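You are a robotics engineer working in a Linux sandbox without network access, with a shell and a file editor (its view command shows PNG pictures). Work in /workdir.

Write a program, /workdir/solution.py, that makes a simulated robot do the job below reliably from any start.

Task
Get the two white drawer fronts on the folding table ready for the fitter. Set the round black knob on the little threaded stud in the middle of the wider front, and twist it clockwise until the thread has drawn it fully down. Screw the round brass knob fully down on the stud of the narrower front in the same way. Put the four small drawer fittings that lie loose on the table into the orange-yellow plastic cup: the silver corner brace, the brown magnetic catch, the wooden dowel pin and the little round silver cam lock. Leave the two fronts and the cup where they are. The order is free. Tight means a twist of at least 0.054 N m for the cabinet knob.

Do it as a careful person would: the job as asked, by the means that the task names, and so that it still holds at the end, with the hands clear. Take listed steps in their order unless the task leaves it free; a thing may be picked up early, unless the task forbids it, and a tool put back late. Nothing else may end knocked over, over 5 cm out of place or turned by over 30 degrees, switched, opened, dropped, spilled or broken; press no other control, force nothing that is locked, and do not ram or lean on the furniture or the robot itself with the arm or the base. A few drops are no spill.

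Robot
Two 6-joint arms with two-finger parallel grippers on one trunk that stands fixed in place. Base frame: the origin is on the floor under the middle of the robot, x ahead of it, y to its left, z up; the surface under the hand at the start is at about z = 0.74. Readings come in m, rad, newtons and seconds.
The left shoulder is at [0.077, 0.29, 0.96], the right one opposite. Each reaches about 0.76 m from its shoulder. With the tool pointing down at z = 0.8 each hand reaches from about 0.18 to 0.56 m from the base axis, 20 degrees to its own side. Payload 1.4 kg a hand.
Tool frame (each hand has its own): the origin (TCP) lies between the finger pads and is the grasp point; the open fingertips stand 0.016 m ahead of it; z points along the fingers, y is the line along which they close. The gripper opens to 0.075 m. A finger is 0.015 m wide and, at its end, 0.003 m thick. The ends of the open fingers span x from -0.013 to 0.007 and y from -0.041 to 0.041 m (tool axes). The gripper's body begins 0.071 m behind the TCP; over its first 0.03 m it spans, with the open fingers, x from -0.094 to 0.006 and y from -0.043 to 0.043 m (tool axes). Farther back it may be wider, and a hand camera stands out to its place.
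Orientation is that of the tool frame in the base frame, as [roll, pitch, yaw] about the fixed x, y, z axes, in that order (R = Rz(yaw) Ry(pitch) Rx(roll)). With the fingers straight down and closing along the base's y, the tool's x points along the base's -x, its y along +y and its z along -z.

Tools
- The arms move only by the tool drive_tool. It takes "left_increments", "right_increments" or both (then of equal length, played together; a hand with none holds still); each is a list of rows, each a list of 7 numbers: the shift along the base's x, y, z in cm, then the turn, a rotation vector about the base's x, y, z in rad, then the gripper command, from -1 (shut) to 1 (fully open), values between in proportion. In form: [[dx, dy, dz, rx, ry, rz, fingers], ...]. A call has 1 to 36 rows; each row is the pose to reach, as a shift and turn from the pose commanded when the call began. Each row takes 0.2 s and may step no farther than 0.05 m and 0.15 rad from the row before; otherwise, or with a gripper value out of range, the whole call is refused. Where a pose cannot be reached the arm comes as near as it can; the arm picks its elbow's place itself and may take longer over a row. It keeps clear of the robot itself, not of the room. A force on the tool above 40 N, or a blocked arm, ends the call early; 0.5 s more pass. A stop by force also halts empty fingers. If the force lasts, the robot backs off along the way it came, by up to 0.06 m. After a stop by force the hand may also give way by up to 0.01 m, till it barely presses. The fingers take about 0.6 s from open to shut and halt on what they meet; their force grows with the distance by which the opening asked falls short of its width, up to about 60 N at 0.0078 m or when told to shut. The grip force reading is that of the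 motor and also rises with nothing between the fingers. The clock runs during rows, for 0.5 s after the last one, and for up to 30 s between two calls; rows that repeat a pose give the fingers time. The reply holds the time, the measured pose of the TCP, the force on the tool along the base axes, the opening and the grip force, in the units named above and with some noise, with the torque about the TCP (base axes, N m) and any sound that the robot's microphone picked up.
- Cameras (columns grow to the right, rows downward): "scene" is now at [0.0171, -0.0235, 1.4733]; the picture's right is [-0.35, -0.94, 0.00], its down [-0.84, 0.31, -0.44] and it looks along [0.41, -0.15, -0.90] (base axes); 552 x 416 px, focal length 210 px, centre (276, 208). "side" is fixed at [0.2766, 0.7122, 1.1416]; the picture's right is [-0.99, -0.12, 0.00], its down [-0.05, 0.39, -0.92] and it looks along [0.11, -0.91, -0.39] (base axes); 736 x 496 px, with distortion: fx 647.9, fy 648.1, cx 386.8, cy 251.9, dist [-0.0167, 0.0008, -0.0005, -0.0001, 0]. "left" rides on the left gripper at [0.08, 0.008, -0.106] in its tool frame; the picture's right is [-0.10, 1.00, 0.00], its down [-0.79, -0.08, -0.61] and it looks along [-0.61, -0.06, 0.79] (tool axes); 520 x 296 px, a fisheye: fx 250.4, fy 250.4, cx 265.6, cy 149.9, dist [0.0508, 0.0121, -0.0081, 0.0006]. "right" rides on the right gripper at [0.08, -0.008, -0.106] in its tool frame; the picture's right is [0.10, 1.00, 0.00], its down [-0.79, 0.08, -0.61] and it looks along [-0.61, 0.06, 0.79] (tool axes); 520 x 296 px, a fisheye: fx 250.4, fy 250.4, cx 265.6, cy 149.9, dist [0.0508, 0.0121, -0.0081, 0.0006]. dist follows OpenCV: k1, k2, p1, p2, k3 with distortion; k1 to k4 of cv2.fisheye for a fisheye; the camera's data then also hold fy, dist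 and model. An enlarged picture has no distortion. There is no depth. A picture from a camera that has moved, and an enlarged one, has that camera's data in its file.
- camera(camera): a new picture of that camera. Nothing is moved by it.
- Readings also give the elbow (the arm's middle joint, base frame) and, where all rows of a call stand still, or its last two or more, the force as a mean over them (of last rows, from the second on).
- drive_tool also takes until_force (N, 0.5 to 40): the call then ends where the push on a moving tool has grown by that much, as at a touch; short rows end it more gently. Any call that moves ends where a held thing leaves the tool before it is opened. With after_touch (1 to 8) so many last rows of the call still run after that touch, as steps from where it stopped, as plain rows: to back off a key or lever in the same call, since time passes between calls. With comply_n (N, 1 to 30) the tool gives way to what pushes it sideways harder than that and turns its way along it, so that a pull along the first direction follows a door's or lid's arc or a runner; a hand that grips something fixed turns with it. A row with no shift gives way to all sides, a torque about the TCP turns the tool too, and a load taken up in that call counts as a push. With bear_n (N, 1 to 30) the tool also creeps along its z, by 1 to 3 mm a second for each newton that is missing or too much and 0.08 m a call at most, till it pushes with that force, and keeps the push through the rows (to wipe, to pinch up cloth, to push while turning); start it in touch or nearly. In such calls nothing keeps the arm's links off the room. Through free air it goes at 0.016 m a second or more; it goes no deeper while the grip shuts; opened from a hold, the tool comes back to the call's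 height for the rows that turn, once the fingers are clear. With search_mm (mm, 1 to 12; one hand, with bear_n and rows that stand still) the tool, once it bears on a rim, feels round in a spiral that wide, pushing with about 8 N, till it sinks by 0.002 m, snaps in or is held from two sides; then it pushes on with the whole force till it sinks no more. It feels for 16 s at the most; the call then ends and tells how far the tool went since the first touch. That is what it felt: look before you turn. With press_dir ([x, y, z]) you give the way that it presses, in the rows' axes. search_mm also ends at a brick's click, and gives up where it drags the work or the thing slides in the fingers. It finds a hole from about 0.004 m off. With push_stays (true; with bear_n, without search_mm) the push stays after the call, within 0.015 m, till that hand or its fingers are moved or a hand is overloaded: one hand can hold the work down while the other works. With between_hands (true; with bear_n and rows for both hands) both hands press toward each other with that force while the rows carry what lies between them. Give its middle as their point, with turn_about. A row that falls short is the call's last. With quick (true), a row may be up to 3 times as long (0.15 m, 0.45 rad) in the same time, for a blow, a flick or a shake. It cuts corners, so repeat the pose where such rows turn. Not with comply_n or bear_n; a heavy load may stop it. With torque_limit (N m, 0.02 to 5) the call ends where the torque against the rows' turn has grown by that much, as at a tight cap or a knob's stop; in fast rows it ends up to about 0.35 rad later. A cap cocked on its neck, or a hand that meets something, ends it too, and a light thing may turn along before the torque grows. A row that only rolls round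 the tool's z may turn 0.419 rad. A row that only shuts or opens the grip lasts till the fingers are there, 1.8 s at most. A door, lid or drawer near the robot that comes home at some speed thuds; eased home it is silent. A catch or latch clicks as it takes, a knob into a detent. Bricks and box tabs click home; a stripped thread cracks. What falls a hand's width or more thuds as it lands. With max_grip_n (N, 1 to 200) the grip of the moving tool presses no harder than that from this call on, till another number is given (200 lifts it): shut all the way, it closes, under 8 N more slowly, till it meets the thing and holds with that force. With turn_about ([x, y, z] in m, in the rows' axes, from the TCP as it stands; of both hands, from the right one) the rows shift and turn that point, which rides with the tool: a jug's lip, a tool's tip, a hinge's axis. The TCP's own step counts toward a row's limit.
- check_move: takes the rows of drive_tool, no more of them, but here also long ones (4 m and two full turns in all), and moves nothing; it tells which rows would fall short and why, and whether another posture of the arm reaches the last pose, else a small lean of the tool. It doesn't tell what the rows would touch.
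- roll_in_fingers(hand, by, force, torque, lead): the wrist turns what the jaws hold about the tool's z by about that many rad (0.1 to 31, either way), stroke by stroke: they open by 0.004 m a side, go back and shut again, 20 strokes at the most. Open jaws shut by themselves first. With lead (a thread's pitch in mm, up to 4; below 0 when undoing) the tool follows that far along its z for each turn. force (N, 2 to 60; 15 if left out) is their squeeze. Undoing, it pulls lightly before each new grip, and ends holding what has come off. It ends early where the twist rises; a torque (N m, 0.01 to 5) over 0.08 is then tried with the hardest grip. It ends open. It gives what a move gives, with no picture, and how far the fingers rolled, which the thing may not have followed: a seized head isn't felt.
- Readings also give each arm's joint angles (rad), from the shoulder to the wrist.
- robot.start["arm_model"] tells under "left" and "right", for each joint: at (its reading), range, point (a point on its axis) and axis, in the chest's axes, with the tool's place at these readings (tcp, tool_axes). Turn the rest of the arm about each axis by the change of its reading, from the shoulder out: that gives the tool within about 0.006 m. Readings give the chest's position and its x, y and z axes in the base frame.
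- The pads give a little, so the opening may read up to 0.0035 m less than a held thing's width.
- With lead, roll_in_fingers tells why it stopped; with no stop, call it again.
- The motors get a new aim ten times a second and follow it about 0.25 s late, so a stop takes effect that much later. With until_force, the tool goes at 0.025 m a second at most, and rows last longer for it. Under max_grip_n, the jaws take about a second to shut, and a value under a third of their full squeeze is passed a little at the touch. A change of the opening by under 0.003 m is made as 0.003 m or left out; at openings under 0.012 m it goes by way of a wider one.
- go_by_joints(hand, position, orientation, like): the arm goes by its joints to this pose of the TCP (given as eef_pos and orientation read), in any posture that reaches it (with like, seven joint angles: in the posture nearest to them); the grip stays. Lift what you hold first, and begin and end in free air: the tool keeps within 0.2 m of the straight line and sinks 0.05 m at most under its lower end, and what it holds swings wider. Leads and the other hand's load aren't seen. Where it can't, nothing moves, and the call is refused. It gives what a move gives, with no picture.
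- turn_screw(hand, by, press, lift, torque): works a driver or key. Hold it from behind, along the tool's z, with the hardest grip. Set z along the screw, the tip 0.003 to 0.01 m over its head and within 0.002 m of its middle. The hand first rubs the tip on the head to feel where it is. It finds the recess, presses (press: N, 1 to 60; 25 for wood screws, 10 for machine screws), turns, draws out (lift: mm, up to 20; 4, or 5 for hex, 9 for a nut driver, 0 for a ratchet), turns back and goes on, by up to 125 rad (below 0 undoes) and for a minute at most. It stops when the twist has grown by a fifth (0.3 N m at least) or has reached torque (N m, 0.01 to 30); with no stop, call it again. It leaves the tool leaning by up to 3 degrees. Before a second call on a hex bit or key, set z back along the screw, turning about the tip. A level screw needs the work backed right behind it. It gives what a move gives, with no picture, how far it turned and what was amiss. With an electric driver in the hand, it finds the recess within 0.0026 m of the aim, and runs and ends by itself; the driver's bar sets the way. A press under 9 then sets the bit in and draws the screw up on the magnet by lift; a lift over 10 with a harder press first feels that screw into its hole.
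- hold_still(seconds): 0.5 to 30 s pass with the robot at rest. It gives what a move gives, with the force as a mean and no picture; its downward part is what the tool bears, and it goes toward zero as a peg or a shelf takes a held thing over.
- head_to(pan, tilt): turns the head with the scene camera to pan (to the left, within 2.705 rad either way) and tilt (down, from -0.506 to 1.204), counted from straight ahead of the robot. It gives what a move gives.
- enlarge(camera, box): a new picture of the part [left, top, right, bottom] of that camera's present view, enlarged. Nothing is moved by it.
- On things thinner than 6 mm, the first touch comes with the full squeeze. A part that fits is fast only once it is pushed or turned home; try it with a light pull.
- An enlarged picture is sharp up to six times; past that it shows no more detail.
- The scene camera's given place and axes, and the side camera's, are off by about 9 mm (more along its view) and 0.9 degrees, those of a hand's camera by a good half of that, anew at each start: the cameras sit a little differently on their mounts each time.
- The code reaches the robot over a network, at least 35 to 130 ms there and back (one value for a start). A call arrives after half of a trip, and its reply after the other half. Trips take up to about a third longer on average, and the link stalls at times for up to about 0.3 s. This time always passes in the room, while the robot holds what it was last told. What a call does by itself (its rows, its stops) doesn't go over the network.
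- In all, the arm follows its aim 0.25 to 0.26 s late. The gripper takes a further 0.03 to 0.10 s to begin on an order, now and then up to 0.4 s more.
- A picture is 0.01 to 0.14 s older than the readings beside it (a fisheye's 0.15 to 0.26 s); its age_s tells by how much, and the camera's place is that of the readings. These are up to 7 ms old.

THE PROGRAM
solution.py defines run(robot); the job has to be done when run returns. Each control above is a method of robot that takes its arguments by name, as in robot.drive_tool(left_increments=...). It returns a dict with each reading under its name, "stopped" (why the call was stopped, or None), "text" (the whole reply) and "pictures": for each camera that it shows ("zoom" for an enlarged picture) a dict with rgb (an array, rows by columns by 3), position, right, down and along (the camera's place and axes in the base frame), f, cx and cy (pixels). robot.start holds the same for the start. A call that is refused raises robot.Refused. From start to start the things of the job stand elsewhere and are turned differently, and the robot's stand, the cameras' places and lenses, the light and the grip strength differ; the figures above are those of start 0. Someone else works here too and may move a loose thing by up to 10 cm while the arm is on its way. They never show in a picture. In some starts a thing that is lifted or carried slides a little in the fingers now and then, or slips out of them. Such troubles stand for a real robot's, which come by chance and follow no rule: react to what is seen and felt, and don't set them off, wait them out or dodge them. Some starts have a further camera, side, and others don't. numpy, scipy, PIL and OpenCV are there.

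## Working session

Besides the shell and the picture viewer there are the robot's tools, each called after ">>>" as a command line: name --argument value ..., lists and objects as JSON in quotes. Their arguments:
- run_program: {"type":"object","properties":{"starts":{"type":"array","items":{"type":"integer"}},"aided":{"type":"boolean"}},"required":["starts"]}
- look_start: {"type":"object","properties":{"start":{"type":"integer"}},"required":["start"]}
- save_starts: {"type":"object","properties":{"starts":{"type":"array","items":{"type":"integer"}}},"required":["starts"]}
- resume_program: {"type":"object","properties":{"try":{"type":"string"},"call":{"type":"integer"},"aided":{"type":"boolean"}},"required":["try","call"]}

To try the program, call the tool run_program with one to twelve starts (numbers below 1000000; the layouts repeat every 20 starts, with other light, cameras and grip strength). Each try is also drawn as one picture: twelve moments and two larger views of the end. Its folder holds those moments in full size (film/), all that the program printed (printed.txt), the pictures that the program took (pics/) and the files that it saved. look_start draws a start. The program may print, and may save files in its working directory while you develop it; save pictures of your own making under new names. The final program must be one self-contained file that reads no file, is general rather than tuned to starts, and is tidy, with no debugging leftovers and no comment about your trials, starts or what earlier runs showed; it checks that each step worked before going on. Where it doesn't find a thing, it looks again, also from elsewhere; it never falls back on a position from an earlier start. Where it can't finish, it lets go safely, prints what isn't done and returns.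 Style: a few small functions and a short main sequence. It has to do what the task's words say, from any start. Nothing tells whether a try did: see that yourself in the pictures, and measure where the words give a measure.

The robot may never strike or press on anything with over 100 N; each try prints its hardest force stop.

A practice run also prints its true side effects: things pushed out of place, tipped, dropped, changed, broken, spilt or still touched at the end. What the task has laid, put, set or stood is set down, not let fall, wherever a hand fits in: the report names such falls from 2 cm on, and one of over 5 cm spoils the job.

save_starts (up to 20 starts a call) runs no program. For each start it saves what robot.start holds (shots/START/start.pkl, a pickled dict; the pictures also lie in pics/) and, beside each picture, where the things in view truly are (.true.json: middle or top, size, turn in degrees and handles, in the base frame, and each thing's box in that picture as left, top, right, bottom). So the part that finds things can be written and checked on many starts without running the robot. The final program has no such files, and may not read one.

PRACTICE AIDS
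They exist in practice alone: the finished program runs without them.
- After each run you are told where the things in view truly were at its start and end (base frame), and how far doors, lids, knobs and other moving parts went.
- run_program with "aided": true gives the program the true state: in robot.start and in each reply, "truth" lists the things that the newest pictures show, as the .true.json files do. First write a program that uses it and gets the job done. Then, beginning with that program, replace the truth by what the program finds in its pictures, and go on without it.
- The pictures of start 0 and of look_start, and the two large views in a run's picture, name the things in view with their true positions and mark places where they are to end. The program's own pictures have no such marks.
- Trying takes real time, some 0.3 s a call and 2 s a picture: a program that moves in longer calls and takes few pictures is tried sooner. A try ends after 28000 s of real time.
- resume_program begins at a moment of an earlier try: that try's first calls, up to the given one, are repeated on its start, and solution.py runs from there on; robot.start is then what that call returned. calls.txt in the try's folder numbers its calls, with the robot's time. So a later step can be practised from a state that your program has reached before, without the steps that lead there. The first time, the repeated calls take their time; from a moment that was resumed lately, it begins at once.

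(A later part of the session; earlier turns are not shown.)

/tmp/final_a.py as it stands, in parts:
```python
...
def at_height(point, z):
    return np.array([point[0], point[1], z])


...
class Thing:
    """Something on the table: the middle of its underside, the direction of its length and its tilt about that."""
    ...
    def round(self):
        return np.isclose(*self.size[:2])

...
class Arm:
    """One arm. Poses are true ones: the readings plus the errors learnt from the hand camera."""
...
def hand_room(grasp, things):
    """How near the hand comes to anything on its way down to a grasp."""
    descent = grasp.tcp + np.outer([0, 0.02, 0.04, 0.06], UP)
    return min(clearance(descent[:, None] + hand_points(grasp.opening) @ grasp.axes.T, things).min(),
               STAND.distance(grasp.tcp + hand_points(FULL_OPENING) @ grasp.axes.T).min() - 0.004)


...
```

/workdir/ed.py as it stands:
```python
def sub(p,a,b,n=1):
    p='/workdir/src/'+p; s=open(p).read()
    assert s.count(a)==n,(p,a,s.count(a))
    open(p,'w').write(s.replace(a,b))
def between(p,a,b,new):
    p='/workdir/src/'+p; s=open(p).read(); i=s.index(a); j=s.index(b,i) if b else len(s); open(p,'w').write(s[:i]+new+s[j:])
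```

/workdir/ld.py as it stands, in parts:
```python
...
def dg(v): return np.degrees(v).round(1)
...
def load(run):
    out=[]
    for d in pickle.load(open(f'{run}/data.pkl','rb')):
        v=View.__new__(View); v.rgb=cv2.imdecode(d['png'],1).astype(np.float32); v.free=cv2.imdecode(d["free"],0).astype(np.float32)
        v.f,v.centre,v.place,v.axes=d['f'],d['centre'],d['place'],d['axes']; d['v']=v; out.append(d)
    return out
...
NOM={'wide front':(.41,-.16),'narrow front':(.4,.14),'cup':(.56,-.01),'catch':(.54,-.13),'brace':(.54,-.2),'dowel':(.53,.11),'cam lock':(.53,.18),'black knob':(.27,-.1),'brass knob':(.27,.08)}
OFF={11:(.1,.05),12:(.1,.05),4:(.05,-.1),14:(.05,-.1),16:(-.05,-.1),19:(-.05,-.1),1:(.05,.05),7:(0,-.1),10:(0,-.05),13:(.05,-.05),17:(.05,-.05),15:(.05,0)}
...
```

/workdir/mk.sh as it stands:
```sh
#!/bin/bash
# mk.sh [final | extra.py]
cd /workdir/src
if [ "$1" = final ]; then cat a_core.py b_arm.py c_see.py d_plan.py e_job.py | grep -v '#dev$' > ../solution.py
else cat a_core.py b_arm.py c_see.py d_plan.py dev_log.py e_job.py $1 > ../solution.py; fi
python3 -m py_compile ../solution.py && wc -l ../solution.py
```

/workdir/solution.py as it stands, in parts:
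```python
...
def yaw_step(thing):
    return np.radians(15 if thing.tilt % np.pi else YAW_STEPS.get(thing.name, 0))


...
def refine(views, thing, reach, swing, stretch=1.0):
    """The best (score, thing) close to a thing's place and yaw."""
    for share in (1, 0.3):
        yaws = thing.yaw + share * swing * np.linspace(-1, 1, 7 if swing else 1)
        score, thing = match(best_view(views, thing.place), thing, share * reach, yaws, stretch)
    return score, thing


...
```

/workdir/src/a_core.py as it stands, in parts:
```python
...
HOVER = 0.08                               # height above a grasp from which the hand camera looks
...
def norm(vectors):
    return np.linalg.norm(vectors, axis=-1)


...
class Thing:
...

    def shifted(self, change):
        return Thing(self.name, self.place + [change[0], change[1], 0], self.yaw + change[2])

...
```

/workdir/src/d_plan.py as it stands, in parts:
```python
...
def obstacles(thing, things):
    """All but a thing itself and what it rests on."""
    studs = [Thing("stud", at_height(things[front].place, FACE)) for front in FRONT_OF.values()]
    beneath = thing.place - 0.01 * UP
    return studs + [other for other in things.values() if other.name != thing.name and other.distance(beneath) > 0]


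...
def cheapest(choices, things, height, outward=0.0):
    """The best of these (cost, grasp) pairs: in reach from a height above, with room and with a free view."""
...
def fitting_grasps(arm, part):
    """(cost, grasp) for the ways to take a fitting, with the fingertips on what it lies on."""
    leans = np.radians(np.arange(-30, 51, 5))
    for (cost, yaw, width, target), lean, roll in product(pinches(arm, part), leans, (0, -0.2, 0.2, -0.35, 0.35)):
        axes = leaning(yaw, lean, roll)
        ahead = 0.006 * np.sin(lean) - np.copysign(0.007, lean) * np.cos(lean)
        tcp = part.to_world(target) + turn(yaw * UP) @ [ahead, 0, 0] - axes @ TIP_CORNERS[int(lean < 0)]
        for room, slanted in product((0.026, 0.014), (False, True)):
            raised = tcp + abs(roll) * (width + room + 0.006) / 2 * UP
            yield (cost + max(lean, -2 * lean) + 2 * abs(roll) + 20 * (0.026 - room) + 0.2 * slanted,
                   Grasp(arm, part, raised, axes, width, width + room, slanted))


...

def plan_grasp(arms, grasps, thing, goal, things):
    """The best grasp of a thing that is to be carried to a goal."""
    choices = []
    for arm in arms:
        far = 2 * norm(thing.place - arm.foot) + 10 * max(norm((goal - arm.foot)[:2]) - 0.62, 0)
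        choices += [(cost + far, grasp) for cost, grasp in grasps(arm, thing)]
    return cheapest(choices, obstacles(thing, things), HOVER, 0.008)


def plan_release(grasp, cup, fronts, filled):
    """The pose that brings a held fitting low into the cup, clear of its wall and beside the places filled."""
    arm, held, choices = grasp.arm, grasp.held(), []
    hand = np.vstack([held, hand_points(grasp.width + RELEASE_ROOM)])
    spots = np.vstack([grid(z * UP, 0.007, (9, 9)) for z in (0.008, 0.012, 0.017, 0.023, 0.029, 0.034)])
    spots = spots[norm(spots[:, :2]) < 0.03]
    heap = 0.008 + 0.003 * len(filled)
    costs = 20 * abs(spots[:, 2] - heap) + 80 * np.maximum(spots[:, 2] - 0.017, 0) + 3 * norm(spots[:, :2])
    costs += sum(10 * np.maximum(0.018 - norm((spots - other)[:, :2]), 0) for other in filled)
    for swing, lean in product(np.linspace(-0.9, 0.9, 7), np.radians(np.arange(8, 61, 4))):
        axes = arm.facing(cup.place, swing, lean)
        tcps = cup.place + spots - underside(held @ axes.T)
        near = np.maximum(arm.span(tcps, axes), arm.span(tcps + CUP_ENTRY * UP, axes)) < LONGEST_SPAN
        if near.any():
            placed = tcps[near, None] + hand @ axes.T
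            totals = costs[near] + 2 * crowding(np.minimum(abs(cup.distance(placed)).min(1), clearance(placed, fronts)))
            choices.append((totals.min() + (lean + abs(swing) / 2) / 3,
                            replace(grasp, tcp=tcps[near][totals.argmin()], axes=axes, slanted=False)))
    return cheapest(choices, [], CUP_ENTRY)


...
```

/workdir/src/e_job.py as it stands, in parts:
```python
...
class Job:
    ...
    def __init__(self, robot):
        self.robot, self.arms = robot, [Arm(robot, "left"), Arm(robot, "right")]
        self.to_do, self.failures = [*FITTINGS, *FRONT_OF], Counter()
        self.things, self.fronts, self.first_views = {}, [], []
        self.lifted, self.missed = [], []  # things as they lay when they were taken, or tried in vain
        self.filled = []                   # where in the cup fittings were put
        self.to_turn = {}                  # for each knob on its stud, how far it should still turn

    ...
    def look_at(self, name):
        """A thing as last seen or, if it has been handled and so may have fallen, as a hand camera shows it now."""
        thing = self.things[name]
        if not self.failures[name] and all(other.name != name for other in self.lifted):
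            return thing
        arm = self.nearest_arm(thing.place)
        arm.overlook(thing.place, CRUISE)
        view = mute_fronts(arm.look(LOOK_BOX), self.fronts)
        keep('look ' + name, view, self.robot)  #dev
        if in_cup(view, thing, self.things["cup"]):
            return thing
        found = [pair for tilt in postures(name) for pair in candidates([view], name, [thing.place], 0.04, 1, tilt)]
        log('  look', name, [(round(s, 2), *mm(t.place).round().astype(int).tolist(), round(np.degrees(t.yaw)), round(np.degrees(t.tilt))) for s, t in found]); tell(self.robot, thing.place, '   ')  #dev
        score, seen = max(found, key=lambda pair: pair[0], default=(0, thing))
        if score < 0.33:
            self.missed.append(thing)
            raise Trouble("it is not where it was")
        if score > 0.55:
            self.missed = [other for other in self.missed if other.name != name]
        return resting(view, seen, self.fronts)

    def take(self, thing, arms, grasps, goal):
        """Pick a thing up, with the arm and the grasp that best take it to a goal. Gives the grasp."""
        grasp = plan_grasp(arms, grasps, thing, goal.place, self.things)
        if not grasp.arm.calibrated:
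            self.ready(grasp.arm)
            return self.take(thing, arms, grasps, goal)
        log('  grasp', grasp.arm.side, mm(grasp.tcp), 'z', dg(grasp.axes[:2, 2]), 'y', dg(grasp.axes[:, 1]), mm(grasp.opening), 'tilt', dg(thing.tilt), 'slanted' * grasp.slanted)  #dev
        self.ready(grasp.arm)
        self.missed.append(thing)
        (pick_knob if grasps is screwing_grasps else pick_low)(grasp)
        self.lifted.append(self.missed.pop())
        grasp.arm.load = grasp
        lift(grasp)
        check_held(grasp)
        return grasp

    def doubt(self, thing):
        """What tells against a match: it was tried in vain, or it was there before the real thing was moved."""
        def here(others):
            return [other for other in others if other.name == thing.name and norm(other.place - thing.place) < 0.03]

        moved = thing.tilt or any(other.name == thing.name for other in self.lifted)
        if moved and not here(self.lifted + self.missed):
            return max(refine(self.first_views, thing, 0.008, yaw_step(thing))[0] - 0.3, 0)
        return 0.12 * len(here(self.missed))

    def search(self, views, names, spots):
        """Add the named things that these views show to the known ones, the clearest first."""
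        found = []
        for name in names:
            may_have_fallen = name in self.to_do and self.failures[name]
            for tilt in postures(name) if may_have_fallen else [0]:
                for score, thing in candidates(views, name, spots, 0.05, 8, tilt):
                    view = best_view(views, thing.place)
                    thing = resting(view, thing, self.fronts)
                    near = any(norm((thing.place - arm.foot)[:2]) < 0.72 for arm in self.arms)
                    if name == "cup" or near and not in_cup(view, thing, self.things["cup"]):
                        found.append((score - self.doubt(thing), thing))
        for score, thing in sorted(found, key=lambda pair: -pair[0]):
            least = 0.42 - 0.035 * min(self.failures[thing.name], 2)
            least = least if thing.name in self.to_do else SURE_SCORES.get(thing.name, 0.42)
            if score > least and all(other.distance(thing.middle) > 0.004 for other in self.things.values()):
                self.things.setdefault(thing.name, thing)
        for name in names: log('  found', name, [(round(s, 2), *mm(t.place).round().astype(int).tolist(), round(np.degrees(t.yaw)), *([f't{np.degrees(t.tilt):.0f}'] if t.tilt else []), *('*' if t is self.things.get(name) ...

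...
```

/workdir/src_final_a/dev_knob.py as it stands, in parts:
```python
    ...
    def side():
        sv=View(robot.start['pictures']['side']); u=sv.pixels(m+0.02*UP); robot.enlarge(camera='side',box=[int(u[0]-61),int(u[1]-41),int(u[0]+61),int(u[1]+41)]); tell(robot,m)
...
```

```bash
cd /workdir && for d in runs/027_* runs/028_*; do echo "$d: $(tr '\n' '|' < $d/printed.txt | cut -c1-420)"; done
```

```text
runs/027_start400: Done.|
runs/027_start401: Done.|
runs/027_start404: Done.|
runs/027_start405: Done.|
runs/027_start407: Done.|
runs/027_start408: Done.|
runs/027_start411: Done.|
runs/027_start413: dowel: the dowel is not where it was|dowel: there is no clear way to it|dowel: there is no clear way to it|dowel: the hand does not get to its place|dowel: the fingertips do not get down beside it|Done.|
runs/027_start415: Done.|
runs/027_start416: cam lock: the cam lock is not where it was|Done.|
runs/027_start418: Done.|
runs/027_start419: black knob: the black knob is not where it was|Done.|
runs/028_start422: catch: the catch is not where it was|Done.|
runs/028_start423: dowel: the dowel is not where it was|Done.|
runs/028_start426: brace: the brace is not where it was|Done.|
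runs/028_start429: Done.|
runs/028_start430: cam lock: the cam lock is not where it was|black knob: stopped in row 7 (right hand): the held thing left the tool; the commanded pose is now the measured one|black knob: it does not get to stand|black knob: stopped in row 5 (right hand): the held thing left the tool; the commanded pose is now the measured one|Done.|
runs/028_start432: black knob: out of reach|Done.|
runs/028_start434: brace: the brace is not where it was|Done.|
runs/028_start437: dowel: the dowel is not where it was|Done.|
runs/028_start441: Done.|
runs/028_start447: Done.|
runs/028_start451: dowel: the dowel is not where it was|dowel: there is no clear way to it|dowel: there is no clear way to it|dowel: there is no clear way to it|dowel: there is no clear way to it|dowel: there is no clear way to it|Not done: dowel.|
runs/028_start456: Done.|
```

```bash
cd /workdir && ls runs | grep -E '^0(29|30|31|32|33)' | tr '\n' ' '; for d in runs/029_* runs/030_* runs/031_* runs/032_* runs/033_*; do echo "$d: $(tr '\n' '|' < $d/printed.txt | cut -c1-320)"; done; cat src/dev_log.py; cat ed.py
```

```text
030_start430 031_start430 032_start430 033_start430 runs/029_*: 
runs/030_start430: ['stopped', 'text', 'time', 'left_eef_pos', 'left_orientation', 'left_force', 'left_wrist_torque', 'left_width', 'left_gripper_force', 'left_joint angles', 'left_elbow', 'right_eef_pos', 'right_orientation', 'right_force', 'right_wrist_torque', 'right_width', 'right_gripper_force', 'right_joint angles', 'right_elbow', 
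runs/031_start430: stopped in row 6 (right hand): the held thing left the tool; the commanded pose is now the measured one|
runs/033_start430: now [([0.448, -0.316, 0.776], 26.0, 101, [0.751, 0.801])] [0.4461, -0.3084, 0.7755] [-1.6, 0.5, 1.8] 0.0304|down [([0.448, -0.316, 0.776], 26.0, 101, [0.751, 0.801])] [0.4462, -0.3085, 0.7753] [-0.3, 0.1, 3.4] 0.0304|down [([0.448, -0.316, 0.776], 26.0, 101, [0.751, 0.801])] [0.4462, -0.309, 0.7748] [-3.4, 0.8, 5.4] 0.

import pickle, time
np.set_printoptions(suppress=True,linewidth=200,precision=4)
_F=open('dev.txt','w')
def log(*a): print(*a,file=_F,flush=True)
def mm(v): return (np.asarray(v)*1000).round(1)
def dg(v): return np.degrees(v).round(1)
class Spy:
    def __init__(s,r):
        s.r=r; s.start=r.start; s.Refused=r.Refused; s.truth={}; s.n=0; s.note(r.start)
    def note(s,o):
        s.seen=o.get('truth') or []
        for t in s.seen: s.truth[t['name']]=t
    def __getattr__(s,k):
        def f(**kw):
            o=getattr(s.r,k)(**kw); s.n+=1; s.note(o)
            if o.get('stopped'): log('   #',s.n,k,'STOP',o['stopped'][:110])
            extra={a:b for a,b in o.items() if not a.startswith(('left','right','chest','head')) and a not in('stopped','text','time','truth','pictures','taken') and k!='enlarge' and not a.startswith('stopped')}
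            if extra: log('   #',s.n,k,extra)
            return o
        return f
def tell(robot,near,tag=''):
    log(tag,'#',robot.n,[(t['name'][:6],t['centre'],t['yaw'],t['tilt'],t['foot_top_z'][0]) for t in robot.seen if norm(np.array(t['centre'][:2])-near[:2])<0.04])
def state(arm,tag):
    p,R=arm.pose(); log(tag,'#',arm.robot.n,'t',arm.reading['time'],'tcp',mm(p),'z',dg(R[:2,2]),'j6',arm.read('joint angles')[6],'F',arm.read('force'),'T',arm.read('wrist_torque'),'w',arm.read('width'),arm.read('gripper_force'))
DATA=[]
def keep(tag,v,robot,**more):
    if tag=='calib': return
    DATA.append(dict(tag=tag,n=robot.n,png=cv2.imencode('.jpg',v.rgb.astype(np.uint8),[cv2.IMWRITE_JPEG_QUALITY,97,cv2.IMWRITE_JPEG_SAMPLING_FACTOR,cv2.IMWRITE_JPEG_SAMPLING_FACTOR_444])[1],free=cv2.imencode('.png',(v.free>0).astype(np.uint8))[1],f=v.f,centre=v.centre,place=v.place,axes=v.axes,truth=robot.seen,known=dict(robot.truth),meta=getattr(v,'meta',None),**more))
def dump(robot):
    pickle.dump(DATA,open('data.pkl','wb')); pickle.dump({k:v for k,v in robot.start.items() if k!='pictures'},open('start.pkl','wb'))
def sub(p,a,b,n=1):
    p='/workdir/src/'+p; s=open(p).read()
    assert s.count(a)==n,(p,a,s.count(a))
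    open(p,'w').write(s.replace(a,b))
def between(p,a,b,new):
    p='/workdir/src/'+p; s=open(p).read(); i=s.index(a); j=s.index(b,i) if b else len(s); open(p,'w').write(s[:i]+new+s[j:])bash: runs/029_*/printed.txt: No such file or directory
```

```bash
cd /workdir && cp -r src src_old10 && python3 - <<'E'
from ed import *
sub('a_core.py','''    def shifted(self, change):''','''    def same_as(self, other):
        return self.name == other.name and norm(self.place - other.place) < 0.03

    def shifted(self, change):''')
between('d_plan.py','def plan_grasp(','def plan_release(','''def plan_grasp(arms, grasps, thing, goal, things, tried):
    """The best grasp of a thing that is to be carried to a goal; poses unlike those tried before come first."""
    choices = []
    for arm in arms:
        far = 2 * norm(thing.place - arm.foot) + 10 * max(norm((goal - arm.foot)[:2]) - 0.62, 0)
        for cost, grasp in grasps(arm, thing):
            stale = sum(max(0.5 - norm((grasp.axes - old.axes).ravel()), 0) for old in tried)
            choices.append((cost + far + stale, grasp))
    return cheapest(choices, obstacles(thing, things), HOVER, 0.008)


''')
sub('e_job.py','''        grasp = plan_grasp(arms, grasps, thing, goal.place, self.things)
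''','''        tried = [old for old in self.grasps if old.thing.same_as(thing)]
        grasp = plan_grasp(arms, grasps, thing, goal.place, self.things, tried)
''')
sub('e_job.py','''        self.missed.append(thing)
        (pick_knob''','''        self.grasps.append(grasp)
        self.missed.append(thing)
        (pick_knob''')
sub('e_job.py','''        self.filled = []  ''','''        self.grasps = []                   # all that were tried
        self.filled = []  ''')
between('e_job.py','        def here(others):','    def search(','''        moved = thing.tilt or any(other.name == thing.name for other in self.lifted)
        if moved and not any(map(thing.same_as, self.lifted + self.missed)):
            return max(refine(self.first_views, thing, 0.008, yaw_step(thing))[0] - 0.3, 0)
        return 0.12 * sum(map(thing.same_as, self.missed))

''')
E
./mk.sh final; awk 'length>120' solution.py; cat ld.py; sed -n 1,60p t_jam.py; cat t_plan.py | head -50
```

```text
1441 ../solution.py
import pickle,glob,os
from mont import mont
for f in ('a_core','b_arm','c_see','d_plan'):
    if os.path.exists(f'/workdir/src/{f}.py'): exec(compile(open(f'/workdir/src/{f}.py').read(),f,'exec'))
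def log(*a): pass
def keep(*a,**k): pass
def mm(v): return (np.asarray(v)*1000).round(1)
def dg(v): return np.degrees(v).round(1)
np.set_printoptions(suppress=True,precision=3,linewidth=200)
def load(run):
    out=[]
    for d in pickle.load(open(f'{run}/data.pkl','rb')):
        v=View.__new__(View); v.rgb=cv2.imdecode(d['png'],1).astype(np.float32); v.free=cv2.imdecode(d["free"],0).astype(np.float32)
        v.f,v.centre,v.place,v.axes=d['f'],d['centre'],d['place'],d['axes']; d['v']=v; out.append(d)
    return out
def bgr(v): return np.ascontiguousarray(np.clip(v.rgb if hasattr(v,'rgb') else v,0,255)[...,::-1].astype(np.uint8))
def crop(v,P,r,size=130):
    u=v.pixels(P); k=r*v.f/norm(P-v.place); return cv2.resize(cv2.getRectSubPix(bgr(v),(int(2*k),int(2*k)),tuple(map(float,u))),(size,size),interpolation=cv2.INTER_CUBIC)
NOM={'wide front':(.41,-.16),'narrow front':(.4,.14),'cup':(.56,-.01),'catch':(.54,-.13),'brace':(.54,-.2),'dowel':(.53,.11),'cam lock':(.53,.18),'black knob':(.27,-.1),'brass knob':(.27,.08)}
OFF={11:(.1,.05),12:(.1,.05),4:(.05,-.1),14:(.05,-.1),16:(-.05,-.1),19:(-.05,-.1),1:(.05,.05),7:(0,-.1),10:(0,-.05),13:(.05,-.05),17:(.05,-.05),15:(.05,0)}
def world(run):
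    o=OFF.get(int(run.split('start')[1])%20,(0,0))
    return {n:Thing(n,at_height(np.add(p,o),TABLE),np.pi/2*('front' in n)) for n,p in NOM.items()}
def tiles_of(run,D):
    if '/006_' in run:
        W=world(run); tw,_,_=fit_fronts(D[0]['v'],[W['wide front'],W['narrow front']],(0.02,0.03),(1e-4,1e-4),24)
        vs=[d['v'] for d in D[1:5]]
        for v in vs: v.nudge(tw)
        return vs
    return [d['v'] for d in D if d['tag']=='tile'][:4]
def tint_at(v,P,r=2):
    usual = np.median(tints(np.log(v.rgb[::8, ::8] + 10))[v.free[::8, ::8] > 0], 0)
    u=v.pixels(P).round().astype(int)
    return np.median(tints(np.log(v.rgb[u[1]-r:u[1]+r+1,u[0]-r:u[0]+r+1]+10)).reshape(-1,3),0)-usual
from t_near import *
def show2(W,n):
    t=time.time()
    try:
        g=plan_grasp(arms,fitting_grasps,W[n],W['cup'].place,W)
        hs=np.linspace(0,.08,17)
        way=np.array([g.above(h) for h in hs]) if hasattr(g,'above') else g.tcp+np.outer(hs,UP)
        pts=way[:,None]+hand_points(g.opening)@g.axes.T
        c,who=min((o.distance(pts).min(),o.name) for o in obstacles(W[n],W))
        tip=(g.tcp+g.axes@[0,0,.016]-W[n].place)@turn(W[n].yaw*UP)
        s=f"{n:10} {g.arm.side:5} z {dg(g.axes[:2,2])} y {g.axes[:,1].round(2)} at {mm(tip[:2])} open {g.opening*1000:.0f} clr {c*1000:.1f} {who}"
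    except Trouble as e: s=f'{n} {e}'; c=-1
    return c,s+f' {time.time()-t:.1f}s'
if __name__=='__main__':
  rng=np.random.default_rng(int(sys.argv[2])); N=0; cs=[]
  W=world('start11'); W['dowel'].place[:2]=.680,.102; print('451',show2(W,'dowel')[1])
  while N<int(sys.argv[1]):
    st=rng.integers(20); W=world(f'start{st}'); m=rng.choice(['dowel','dowel','catch','cup']); a=rng.uniform(0,7); W[m].place=W[m].place+rng.uniform(.05,.1)*np.array([np.cos(a),np.sin(a),0]); W[m].yaw+=rng.uniform(-.15,.15)
    n=m if m!='cup' else min(['dowel','catch'],key=lambda k:gap(W[k],W['cup']))
    g=gap(W[n],W['cup'])
    if not -0.004<g<0.012 or min(gap(o,W[m]) for o in W.values() if o is not W[m] and {o.name,m}!={n,'cup'})<0.002: continue
    N+=1
    c,s=show2(W,n); cs.append(c)
    if c<0.004: print(st,m,mm(W[m].place)[:2],f'gap {g*1000:.0f} |',s,flush=True)
  cs=np.array(cs); print([(k,int((cs<k/1000).sum())) for k in (-100,-2,0,2,4,6)],N)
from ld import *
import time,types,sys
r=types.SimpleNamespace(start=pickle.load(open('shots/0/start.pkl','rb'))); arms=[Arm(r,'left'),Arm(r,'right')]
def show(W,n):
    t=time.time(); oth=[x for k,x in W.items() if k!=n]+[STAND]
    try:
        g=plan_grasp(arms,fitting_grasps,W[n],W['cup'].place,W) if n in FITTINGS else plan_grasp([min(arms,key=lambda a:norm(a.foot-W[FRONT_OF[n]].place))],screwing_grasps,W[n],W[FRONT_OF[n]].place,W); c=clearance(g.tcp+hand_points(g.opening)@g.axes.T,oth)
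        s=f"{n:10} {g.arm.side:5} lean {np.degrees(np.arccos(-g.axes[2,2])):.0f} y {g.axes[:,1].round(2)} open {g.opening*1000:.0f} clr {c*1000:.0f}"
        if n in FITTINGS:
            p=plan_release(g,W['cup'],[W['wide front'],W['narrow front']]); pts=p.tcp+np.vstack([g.held(),hand_points(g.width+.01)])@p.axes.T
            c2=clearance(pts,[W['cup'],W['wide front'],W['narrow front']]); c=min(c,c2)
            s+=f" | lean {np.degrees(np.arccos(-p.axes[2,2])):.0f} low {(pts[:len(g.held()),2].min()-TABLE)*1000:.0f} clr {c2*1000:.0f}"
        else: s+=f" swings {swing_range(g.arm,at_height(W[FRONT_OF[n]].place,FACE))}"
    except Trouble as e: s=f'{n} {e}'; c=-1
    return c,s+f' {time.time()-t:.1f}s'
def corners(t):
    if t.name=='cup': return t.place+lathe((54,5))
    return t.to_world(np.array(list(product(np.linspace(-.5,.5,12),np.linspace(-.5,.5,8),(.3,))))*t.size)
if __name__=='__main__':
  for st in (0,11,16):
    W=world(f'start{st}'); print(st)
    for n in (*FITTINGS,*FRONT_OF): print(show(W,n)[1])
  rng=np.random.default_rng(1); N=bad=0
  while N<int(sys.argv[1]):
    st=rng.integers(20); W=world(f'start{st}'); m=rng.choice(list(W)); a=rng.uniform(0,7); W[m].place=W[m].place+rng.uniform(.05,.1)*np.array([np.cos(a),np.sin(a),0])
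    if any(o is not W[m] and (o.overlaps(W[m]) or W[m].overlaps(o) or o.distance(corners(W[m])).min()<.01 or W[m].distance(corners(o)).min()<.01) for o in W.values()) or corners(W[m])[:,0].min()<.19: continue
    N+=1
    todo=[m] if m in (*FITTINGS,*FRONT_OF) else ['brace','cam lock'] if m=='cup' else [k for k in FRONT_OF if FRONT_OF[k]==m]
    res=[show(W,n) for n in todo]; c,s=min(res)
    if c<0.004: bad+=c<0; print(st,m,mm(W[m].place)[:2],s)
  print(bad,N)
```

```bash
cd /workdir && python3 - <<'E'
from ed import *
sub('e_job.py','''        tried = [old for old in self.grasps if old.thing.same_as(thing)]
        grasp = plan_grasp(arms, grasps, thing, goal.place, self.things, tried)
''','''        tried = [old for old in self.tried if old.thing.same_as(thing)]
        grasp = plan_grasp(arms, grasps, thing, goal.place, self.things, tried)
''')
sub('e_job.py','self.grasps.append(grasp)','self.tried.append(grasp)')
sub('e_job.py','''        self.grasps = []                   # all that were tried
''','''        self.tried = []                    # the grasps so far
''')
E
cat > t_cmp.py <<'E'
import sys,importlib.util,types,pickle,time
import numpy as np
def mod(p,n):
    s=importlib.util.spec_from_file_location(n,p); m=importlib.util.module_from_spec(s); sys.modules[n]=m; s.loader.exec_module(m); return m
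A=mod('/tmp/final_a.py','A'); B=mod('/workdir/solution.py','B')
from ld import NOM,OFF,dg,mm
r=types.SimpleNamespace(start=pickle.load(open('shots/0/start.pkl','rb')))
def world(M,st):
    o=OFF.get(st,(0,0)); return {n:M.Thing(n,M.at_height(np.add(p,o),M.TABLE),np.pi/2*('front' in n)) for n,p in NOM.items()}
def d(g): return f"{g.arm.side[0]} z{dg(g.axes[:2,2]).round().astype(int).tolist()} y{g.axes[:,1].round(2).tolist()} o{g.opening*1000:.0f}{' S' if getattr(g,'slanted',0) else ''}"
for st in (0,11,4,16,1,7,10,13,15):
    for n in A.FITTINGS:
        W=world(A,st); ga=A.plan_grasp([A.Arm(r,'left'),A.Arm(r,'right')],A.fitting_grasps,W[n],W['cup'].place,W)
        W=world(B,st); arms=[B.Arm(r,'left'),B.Arm(r,'right')]; t=time.process_time(); tried=[]
        for k in range(3): tried.append(B.plan_grasp(arms,B.fitting_grasps,W[n],W['cup'].place,W,tried))
        print(st,n,'SAME' if d(ga)==d(tried[0]) else 'DIFF '+d(ga),'|',' | '.join(d(g)+f' r{B.hand_room(g,B.obstacles(W[n],W))*1000:.0f}' for g in tried),f'{(time.process_time()-t)/3:.1f}s',flush=True)
E
./mk.sh final; ls /tmp/final_a.py; python3 t_cmp.py
```

```text
1441 ../solution.py
/tmp/final_a.py
0 dowel SAME | l z[10, 0] y[0.0, 1.0, 0.0] o36 r27 | l z[29, 0] y[0.0, 1.0, 0.0] o36 r27 | l z[0, 0] y[-1.0, 0.0, 0.0] o66 r30 0.3s
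0 cam lock SAME | l z[5, -1] y[0.25, 0.97, 0.0] o41 r36 | l z[4, -3] y[0.61, 0.8, 0.0] o41 r34 | l z[5, 1] y[-0.15, 0.99, 0.0] o41 r38 0.1s
0 catch SAME | r z[10, 0] y[0.0, 1.0, 0.0] o42 r24 | r z[24, 0] y[0.0, 1.0, 0.0] o42 r27 | r z[5, 20] y[0.0, 0.94, 0.34] o42 r19 0.4s
0 brace SAME | r z[5, 0] y[0.0, 1.0, 0.0] o42 r24 | r z[20, 0] y[0.0, 1.0, 0.0] o42 r19 | r z[0, 20] y[0.0, 0.94, 0.34] o42 r25 0.2s
11 dowel SAME | l z[29, 0] y[0.0, 1.0, 0.0] o36 r27 | l z[33, 0] y[0.0, 1.0, 0.0] o36 r17 | l z[24, -18] y[0.0, 0.94, -0.34] o36 r30 0.3s
11 cam lock SAME | l z[24, -3] y[0.12, 0.99, 0.0] o41 r40 | l z[25, -14] y[0.5, 0.87, 0.0] o41 r35 | l z[28, 8] y[-0.27, 0.96, 0.0] o41 r27 0.1s
11 catch DIFF r z[33, 9] y[0.0, 0.98, 0.2] o42 | r z[29, 10] y[0.0, 0.98, 0.2] o42 S r23 | r z[33, 0] y[0.0, 1.0, 0.0] o42 S r17 | r z[29, 17] y[0.0, 0.94, 0.34] o42 r18 0.5s
11 brace DIFF r z[24, 10] y[0.0, 0.98, 0.2] o42 | r z[24, 0] y[0.0, 1.0, 0.0] o42 S r17 | r z[24, 10] y[0.0, 0.98, 0.2] o42 r17 | r z[29, -10] y[0.0, 0.98, -0.2] o42 S r15 0.3s
4 dowel SAME | r z[33, 0] y[0.0, 1.0, 0.0] o36 r17 | r z[33, 0] y[0.0, 1.0, 0.0] o36 r17 | r z[29, 17] y[0.0, 0.94, 0.34] o36 r9 0.3s
4 cam lock SAME | r z[30, 22] y[-0.59, 0.81, 0.0] o41 r11 | l z[22, -9] y[0.39, 0.92, 0.0] o41 r39 | l z[17, -17] y[0.72, 0.7, 0.0] o41 r35 0.1s
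4 catch SAME | r z[20, 0] y[0.0, 1.0, 0.0] o42 r26 | r z[24, 0] y[0.0, 1.0, 0.0] o42 r27 | r z[15, 19] y[0.0, 0.94, 0.34] o42 r18 0.5s
4 brace SAME | r z[15, 0] y[0.0, 1.0, 0.0] o42 r21 | r z[20, 0] y[0.0, 1.0, 0.0] o42 r19 | r z[15, -19] y[0.0, 0.94, -0.34] o42 r20 0.3s
16 dowel SAME | l z[10, 0] y[0.0, 1.0, 0.0] o36 r27 | l z[29, 0] y[0.0, 1.0, 0.0] o36 r27 | l z[5, -11] y[0.0, 0.98, -0.2] o36 r35 0.4s
16 cam lock SAME | l z[4, -2] y[0.46, 0.89, 0.0] o41 r34 | l z[0, 0] y[0.96, 0.28, 0.0] o41 r36 | l z[0, 0] y[-0.31, 0.95, 0.0] o41 r38 0.1s
16 catch SAME | r z[0, 0] y[0.0, 1.0, 0.0] o42 r22 | r z[20, 0] y[0.0, 1.0, 0.0] o42 r26 | r z[0, 0] y[0.0, 1.0, 0.0] o42 r22 0.3s
16 brace SAME | r z[0, 0] y[0.0, 1.0, 0.0] o42 r25 | r z[20, 0] y[0.0, 1.0, 0.0] o42 r19 | r z[0, 0] y[0.0, 1.0, 0.0] o42 r25 0.2s
1 dowel SAME | l z[20, 0] y[0.0, 1.0, 0.0] o36 r30 | l z[33, 0] y[0.0, 1.0, 0.0] o36 r17 | l z[15, 0] y[0.0, 1.0, 0.0] o36 S r29 0.4s
1 cam lock SAME | l z[15, -2] y[0.13, 0.99, 0.0] o41 r39 | l z[13, -8] y[0.51, 0.86, 0.0] o41 r37 | l z[14, 4] y[-0.26, 0.96, 0.0] o41 r37 0.1s
1 catch DIFF r z[29, 0] y[0.0, 1.0, 0.0] o42 | r z[24, 0] y[0.0, 1.0, 0.0] o42 S r27 | r z[29, 0] y[0.0, 1.0, 0.0] o42 r26 | r z[20, 18] y[0.0, 0.94, 0.34] o42 r18 0.4s
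1 brace SAME | r z[20, 0] y[0.0, 1.0, 0.0] o42 r19 | r z[15, 0] y[0.0, 1.0, 0.0] o42 S r21 | r z[15, 19] y[0.0, 0.94, 0.34] o42 r20 0.3s
7 dowel SAME | r z[24, 0] y[0.0, 1.0, 0.0] o36 r31 | r z[33, 0] y[0.0, 1.0, 0.0] o36 r17 | r z[20, 11] y[0.0, 0.98, 0.2] o36 r16 0.4s
7 cam lock SAME | l z[13, -6] y[0.42, 0.91, 0.0] o41 r37 | l z[10, -11] y[0.74, 0.67, 0.0] o41 r39 | l z[15, -1] y[0.04, 1.0, 0.0] o41 r40 0.1s
7 catch SAME | r z[5, 0] y[0.0, 1.0, 0.0] o42 r23 | r z[24, 0] y[0.0, 1.0, 0.0] o42 r27 | r z[5, 0] y[0.0, 1.0, 0.0] o42 r23 0.3s
7 brace SAME | r z[5, 0] y[0.0, 1.0, 0.0] o42 r24 | r z[20, 0] y[0.0, 1.0, 0.0] o42 r19 | r z[0, 0] y[0.25, 0.97, 0.0] o42 r19 0.2s
10 dowel SAME | l z[15, 0] y[0.0, 1.0, 0.0] o36 r29 | l z[0, 0] y[-1.0, 0.0, 0.0] o66 r30 | l z[33, 0] y[0.0, 1.0, 0.0] o36 r17 0.3s
10 cam lock SAME | l z[9, -3] y[0.34, 0.94, 0.0] o41 r36 | l z[7, -7] y[0.68, 0.73, 0.0] o41 r36 | l z[10, 0] y[-0.05, 1.0, 0.0] o41 r39 0.1s
10 catch SAME | r z[10, 0] y[0.0, 1.0, 0.0] o42 r24 | r z[24, 0] y[0.0, 1.0, 0.0] o42 r27 | r z[5, 0] y[0.0, 1.0, 0.0] o42 S r23 0.3s
10 brace SAME | r z[5, 0] y[0.0, 1.0, 0.0] o42 r24 | r z[20, 0] y[0.0, 1.0, 0.0] o42 r19 | r z[5, 0] y[0.0, 1.0, 0.0] o42 r24 0.2s
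13 dowel SAME | l z[29, 0] y[0.0, 1.0, 0.0] o36 r27 | r z[29, 17] y[0.0, 0.94, 0.34] o36 r9 | l z[33, 0] y[0.0, 1.0, 0.0] o36 r17 0.4s
13 cam lock SAME | l z[19, -6] y[0.31, 0.95, 0.0] o41 r38 | l z[15, -13] y[0.66, 0.75, 0.0] o41 r38 | l z[20, 2] y[-0.08, 1.0, 0.0] o41 r38 0.1s
13 catch SAME | r z[20, 0] y[0.0, 1.0, 0.0] o42 r26 | r z[24, 0] y[0.0, 1.0, 0.0] o42 r27 | r z[15, 19] y[0.0, 0.94, 0.34] o42 r18 0.4s
13 brace SAME | r z[15, 0] y[0.0, 1.0, 0.0] o42 r21 | r z[20, 0] y[0.0, 1.0, 0.0] o42 r19 | r z[15, 19] y[0.0, 0.94, 0.34] o42 r20 0.3s
15 dowel SAME | l z[24, 0] y[0.0, 1.0, 0.0] o36 r31 | l z[33, 0] y[0.0, 1.0, 0.0] o36 r17 | l z[15, -19] y[0.0, 0.94, -0.34] o36 r30 0.4s
15 cam lock SAME | l z[19, -4] y[0.22, 0.97, 0.0] o41 r39 | l z[16, -12] y[0.59, 0.81, 0.0] o41 r38 | l z[19, 3] y[-0.17, 0.99, 0.0] o41 r37 0.1s
15 catch SAME | r z[24, 0] y[0.0, 1.0, 0.0] o42 r27 | r z[20, 0] y[0.0, 1.0, 0.0] o42 S r26 | r z[20, 18] y[0.0, 0.94, 0.34] o42 r18 0.4s
15 brace SAME | r z[15, 0] y[0.0, 1.0, 0.0] o42 r21 | r z[20, 0] y[0.0, 1.0, 0.0] o42 r19 | r z[15, 19] y[0.0, 0.94, 0.34] o42 r20 0.3s
```

```bash
cd /workdir && python3 - <<'E'
from ed import *
sub('d_plan.py','0.2 * slanted','0.6 * slanted')
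E
./mk.sh final; python3 t_cmp.py | grep -c SAME; python3 t_cmp.py | grep DIFF; sed -i "s/W\['cup'\].place,W)/W['cup'].place,W,[])/" t_jam.py; timeout 500 python3 t_jam.py 80 3 | tail -40
```

```text
1441 ../solution.py
36
451 dowel      left  z [ 32.  -23.7] y [ 0.23  0.91 -0.34] at [3.3 0.5] open 24 clr 2.9 cup 1.6s
18 dowel [603.7  45.5] gap 2 | dowel      left  z [  7.6 -43.8] y [0.98 0.01 0.2 ] at [-0.9 -4. ] open 66 clr 1.7 cup 3.6s
1 dowel [577.1  94.9] gap -1 | dowel      left  z [ 25.3 -16.2] y [-0.06  0.94 -0.34] at [-12.4   0.9] open 24 clr 2.7 cup 4.2s
2 dowel [584.8  49.7] gap -1 | dowel      left  z [  4.9 -43.6] y [0.99 0.11 0.  ] at [ 0. -4.] open 66 clr 2.8 cup 3.0s
0 catch [577.4 -70.1] gap -1 | catch      right z [ 7.  33.4] y [-0.98 -0.07 -0.2 ] at [-0.7  2.6] open 70 clr 3.3 cup 2.2s
12 cup [652.6 -15.1] gap 3 | catch      right z [28.6 17. ] y [0.   0.94 0.34] at [-11.9  -1. ] open 30 clr 3.9 cup 2.5s
12 dowel [663.5 101.1] gap 2 | dowel      left  z [ 36.3 -16.2] y [ 0.03  0.94 -0.34] at [-10.9   1.3] open 24 clr 2.3 cup 2.3s
13 catch [ 657.1 -113.1] gap -2 | catch there is no clear way to it 2.6s
18 dowel [540.8  56.7] gap 6 | dowel      left  z [ -4.1 -43.7] y [ 1.   -0.09  0.  ] at [ 0. -4.] open 66 clr 2.0 cup 2.9s
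11 cup [638.4 100.8] gap 0 | dowel      left  z [ 12.6 -43.9] y [0.94 0.   0.34] at [-1.6 -4. ] open 66 clr 1.8 cup 3.9s
12 catch [652.  -26.1] gap 4 | catch      right z [32.3 17.2] y [-0.03  0.94  0.34] at [ 2.6 -1.2] open 30 clr 3.0 cup 1.7s
11 cup [651.4  99.6] gap 2 | dowel      left  z [ 32.9 -16.1] y [ 0.    0.94 -0.34] at [2.6 1.2] open 24 clr 2.6 cup 3.2s
14 catch [ 663.1 -168.6] gap 4 | catch      right z [16.  42.8] y [-0.94  0.07 -0.34] at [-1.6  4. ] open 70 clr 1.8 cup 2.8s
[(-100, 1), (-2, 1), (0, 1), (2, 4), (4, 12), (6, 30)] 80
```

```bash
cd /workdir && ./mk.sh
```

```text
1521 ../solution.py
```

>>> run_program --starts '[451,413,176,156,430,432]' --aided true

```text
start 451: the program ran to its end; ended at 1531 s after 839 calls; force stops 0; side effects: none; picture: runs/035_start451/film.png
truly, at the start (base frame, m): deep drawer front middle [0.51, -0.11, 0.749], turned 90.0 degrees; small drawer front middle [0.5, 0.19, 0.749], turned 90.0 degrees; corner brace middle [0.64, -0.15, 0.746], turned 0.0 degrees; parts cup middle [0.66, 0.04, 0.77], turned 0.0 degrees; magnetic catch middle [0.64, -0.08, 0.746], turned 0.0 degrees; dowel pin middle [0.63, 0.16, 0.745], turned 0.0 degrees; cam lock middle [0.63, 0.23, 0.746], turned 0.0 degrees; cabinet knob middle [0.37, 0.13, 0.754], turned 0.0 degrees; cabinet knob middle [0.37, -0.05, 0.754], turned 0.0 degrees
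truly, at the end (base frame, m): deep drawer front middle [0.509, -0.11, 0.749], turned 87.0 degrees; small drawer front middle [0.499, 0.191, 0.749], turned 88.0 degrees; corner brace middle [0.676, 0.051, 0.765], turned 27.0 degrees; parts cup middle [0.659, 0.04, 0.77], turned 0.0 degrees; magnetic catch middle [0.652, 0.056, 0.752], turned -4.0 degrees; dowel pin middle [0.664, 0.023, 0.749], turned -17.0 degrees; cam lock middle [0.662, 0.037, 0.751], turned -179.0 degrees; cabinet knob middle [0.499, 0.191, 0.774], turned 116.0 degrees
truly, parts that move: middle nail slides from 0 (shut) to 26 (open) mm: 0 at the start, 0 to 0 on the way, 0 at the end; heat pump remote power button slides from 0 (shut) to 3 (open) mm: -0 at the start, -0 to -0 on the way, -0 at the end; heat pump remote warmer button slides from 0 (shut) to 3 (open) mm: -0 at the start, -0 to -0 on the way, -0 at the end; heat pump remote cooler button slides from 0 (shut) to 3 (open) mm: -0 at the start, -0 to -0 on the way, -0 at the end
brace: the brace is not where it was
black knob: stopped in row 6 (right hand): the held thing left the tool; the commanded pose is now the measured one
black knob: out of reach
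Done.

start 413: the program ran to its end; ended at 807 s after 430 calls; force stops 0; side effects: dowel pin was let fall 2 cm into its place; picture: runs/035_start413/film.png
truly, at the start (base frame, m): deep drawer front middle [0.46, -0.21, 0.749], turned 90.0 degrees; small drawer front middle [0.45, 0.09, 0.749], turned 90.0 degrees; corner brace middle [0.59, -0.25, 0.746], turned 0.0 degrees; parts cup middle [0.61, -0.06, 0.77], turned 0.0 degrees; magnetic catch middle [0.59, -0.18, 0.746], turned 0.0 degrees; dowel pin middle [0.58, 0.06, 0.745], turned 0.0 degrees; cam lock middle [0.58, 0.13, 0.746], turned 0.0 degrees; cabinet knob middle [0.32, -0.15, 0.754], turned 0.0 degrees; cabinet knob middle [0.32, 0.03, 0.754], turned 0.0 degrees
truly, at the end (base frame, m): deep drawer front middle [0.458, -0.209, 0.749], turned 86.0 degrees; small drawer front middle [0.447, 0.095, 0.749], turned 86.0 degrees; corner brace middle [0.627, -0.052, 0.762], turned 38.0 degrees; parts cup middle [0.61, -0.06, 0.77], turned 0.0 degrees; magnetic catch middle [0.604, -0.063, 0.75], turned 25.0 degrees; dowel pin middle [0.62, -0.078, 0.748], turned 5.0 degrees; cam lock middle [0.634, -0.08, 0.759], turned -5.0 degrees; cabinet knob middle [0.458, -0.209, 0.774], turned 82.0 degrees
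truly, parts that move: heat pump remote power button slides from 0 (shut) to 3 (open) mm: -0 at the start, -0 to -0 on the way, -0 at the end; heat pump remote warmer button slides from 0 (shut) to 3 (open) mm: -0 at the start, -0 to -0 on the way, -0 at the end
Done.

start 176: the program ran to its end; ended at 796 s after 433 calls; force stops 0; side effects: none; picture: runs/035_start176/film.png
truly, at the start (base frame, m): deep drawer front middle [0.36, -0.26, 0.749], turned 90.0 degrees; small drawer front middle [0.35, 0.04, 0.749], turned 90.0 degrees; corner brace middle [0.49, -0.3, 0.746], turned 0.0 degrees; parts cup middle [0.51, -0.11, 0.77], turned 0.0 degrees; magnetic catch middle [0.49, -0.23, 0.746], turned 0.0 degrees; dowel pin middle [0.48, 0.01, 0.745], turned 0.0 degrees; cam lock middle [0.48, 0.08, 0.746], turned 0.0 degrees; cabinet knob middle [0.22, -0.02, 0.754], turned 0.0 degrees; cabinet knob middle [0.22, -0.2, 0.754], turned 0.0 degrees
truly, at the end (base frame, m): deep drawer front middle [0.36, -0.259, 0.749], turned 86.0 degrees; small drawer front middle [0.353, 0.046, 0.749], turned 88.0 degrees; corner brace middle [0.502, -0.107, 0.768], turned 22.0 degrees; parts cup middle [0.51, -0.11, 0.77], turned 0.0 degrees; magnetic catch middle [0.506, -0.111, 0.756], turned 20.0 degrees; dowel pin middle [0.531, -0.107, 0.749], turned -58.0 degrees; cam lock middle [0.525, -0.133, 0.75], turned -29.0 degrees; cabinet knob middle [0.36, -0.259, 0.774], turned 61.0 degrees; claw hammer middle [0.57, -0.516, 0.754], turned 12.0 degrees; sash brush middle [0.441, -0.8, 0.748], turned 0.0 degrees
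truly, parts that move: heat pump remote power button slides from 0 (shut) to 3 (open) mm: -0 at the start, -0 to -0 on the way, -0 at the end; heat pump remote warmer button slides from 0 (shut) to 3 (open) mm: -0 at the start, -0 to -0 on the way, -0 at the end; heat pump remote cooler button slides from 0 (shut) to 3 (open) mm: -0 at the start, -0 to -0 on the way, -0 at the end
Done.

start 156: the program ran to its end; ended at 846 s after 457 calls; force stops 0; side effects: none; picture: runs/035_start156/film.png
truly, at the start (base frame, m): deep drawer front middle [0.36, -0.26, 0.749], turned 90.0 degrees; small drawer front middle [0.35, 0.04, 0.749], turned 90.0 degrees; corner brace middle [0.49, -0.3, 0.746], turned 0.0 degrees; parts cup middle [0.51, -0.11, 0.77], turned 0.0 degrees; magnetic catch middle [0.49, -0.23, 0.746], turned 0.0 degrees; dowel pin middle [0.48, 0.01, 0.745], turned 0.0 degrees; cam lock middle [0.48, 0.08, 0.746], turned 0.0 degrees; cabinet knob middle [0.22, -0.02, 0.754], turned 0.0 degrees; cabinet knob middle [0.22, -0.2, 0.754], turned 0.0 degrees
truly, at the end (base frame, m): deep drawer front middle [0.359, -0.259, 0.749], turned 88.0 degrees; small drawer front middle [0.351, 0.042, 0.749], turned 84.0 degrees; corner brace middle [0.527, -0.104, 0.765], turned 17.0 degrees; parts cup middle [0.508, -0.106, 0.77], turned 0.0 degrees; magnetic catch middle [0.5, -0.115, 0.755], turned 18.0 degrees; dowel pin middle [0.501, -0.089, 0.748], turned -23.0 degrees; cam lock middle [0.526, -0.124, 0.75], turned -30.0 degrees; cabinet knob middle [0.359, -0.259, 0.774], turned 77.0 degrees; claw hammer middle [0.57, -0.516, 0.754], turned 12.0 degrees; sash brush middle [0.441, -0.8, 0.748], turned 0.0 degrees
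truly, parts that move: heat pump remote warmer button slides from 0 (shut) to 3 (open) mm: -0 at the start, -0 to -0 on the way, -0 at the end
cam lock: the cam lock is not where it was
Done.

start 430: the program ran to its end; ended at 766 s after 424 calls; force stops 0; side effects: none; picture: runs/035_start430/film.png
truly, at the start (base frame, m): deep drawer front middle [0.41, -0.21, 0.749], turned 90.0 degrees; small drawer front middle [0.4, 0.09, 0.749], turned 90.0 degrees; corner brace middle [0.54, -0.25, 0.746], turned 0.0 degrees; parts cup middle [0.56, -0.06, 0.77], turned 0.0 degrees; magnetic catch middle [0.54, -0.18, 0.746], turned 0.0 degrees; dowel pin middle [0.53, 0.06, 0.745], turned 0.0 degrees; cam lock middle [0.53, 0.13, 0.746], turned 0.0 degrees; cabinet knob middle [0.27, 0.03, 0.754], turned 0.0 degrees; cabinet knob middle [0.27, -0.15, 0.754], turned 0.0 degrees
truly, at the end (base frame, m): deep drawer front middle [0.413, -0.206, 0.749], turned 88.0 degrees; small drawer front middle [0.412, 0.097, 0.749], turned 86.0 degrees; corner brace middle [0.57, -0.05, 0.763], turned 21.0 degrees; parts cup middle [0.56, -0.06, 0.77], turned 0.0 degrees; magnetic catch middle [0.56, -0.05, 0.75], turned 35.0 degrees; dowel pin middle [0.558, -0.079, 0.749], turned -25.0 degrees; cam lock middle [0.582, -0.068, 0.752], turned -105.0 degrees; cabinet knob middle [0.413, -0.206, 0.774], turned 83.0 degrees; cabinet knob middle [0.412, 0.097, 0.774], turned 119.0 degrees; sash brush middle [0.491, -0.75, 0.748], turned 0.0 degrees
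truly, parts that move: heat pump remote power button slides from 0 (shut) to 3 (open) mm: -0 at the start, -0 to -0 on the way, -0 at the end; heat pump remote warmer button slides from 0 (shut) to 3 (open) mm: -0 at the start, -0 to -0 on the way, -0 at the end; left nail slides from 0 (shut) to 26 (open) mm: 0 at the start, 0 to 0 on the way, 0 at the end
Done.

start 432: the program ran to its end; ended at 1043 s after 555 calls; force stops 0; side effects: dowel pin was let fall 3 cm into its place; picture: runs/035_start432/film.png
truly, at the start (base frame, m): deep drawer front middle [0.51, -0.11, 0.749], turned 90.0 degrees; small drawer front middle [0.5, 0.19, 0.749], turned 90.0 degrees; corner brace middle [0.64, -0.15, 0.746], turned 0.0 degrees; parts cup middle [0.66, 0.04, 0.77], turned 0.0 degrees; magnetic catch middle [0.64, -0.08, 0.746], turned 0.0 degrees; dowel pin middle [0.63, 0.16, 0.745], turned 0.0 degrees; cam lock middle [0.63, 0.23, 0.746], turned 0.0 degrees; cabinet knob middle [0.37, 0.13, 0.754], turned 0.0 degrees; cabinet knob middle [0.37, -0.05, 0.754], turned 0.0 degrees
truly, at the end (base frame, m): deep drawer front middle [0.51, -0.11, 0.749], turned 88.0 degrees; small drawer front middle [0.506, 0.195, 0.749], turned 87.0 degrees; corner brace middle [0.671, 0.037, 0.762], turned 23.0 degrees; parts cup middle [0.66, 0.039, 0.77], turned 0.0 degrees; magnetic catch middle [0.656, 0.043, 0.75], turned 25.0 degrees; dowel pin middle [0.685, 0.05, 0.749], turned -68.0 degrees; cam lock middle [0.632, 0.026, 0.751], turned 26.0 degrees; cabinet knob middle [0.506, 0.195, 0.774], turned 115.0 degrees
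truly, parts that move: middle nail slides from 0 (shut) to 26 (open) mm: 0 at the start, 0 to 0 on the way, 0 at the end; heat pump remote power button slides from 0 (shut) to 3 (open) mm: -0 at the start, -0 to -0 on the way, -0 at the end; heat pump remote warmer button slides from 0 (shut) to 3 (open) mm: -0 at the start, -0 to -0 on the way, -0 at the end; heat pump remote cooler button slides from 0 (shut) to 3 (open) mm: -0 at the start, -0 to -0 on the way, -0 at the end; left nail slides from 0 (shut) to 26 (open) mm: 0 at the start, 0 to 0 on the way, 0 at the end
dowel: the dowel is not where it was
black knob: out of reach
Done.
```

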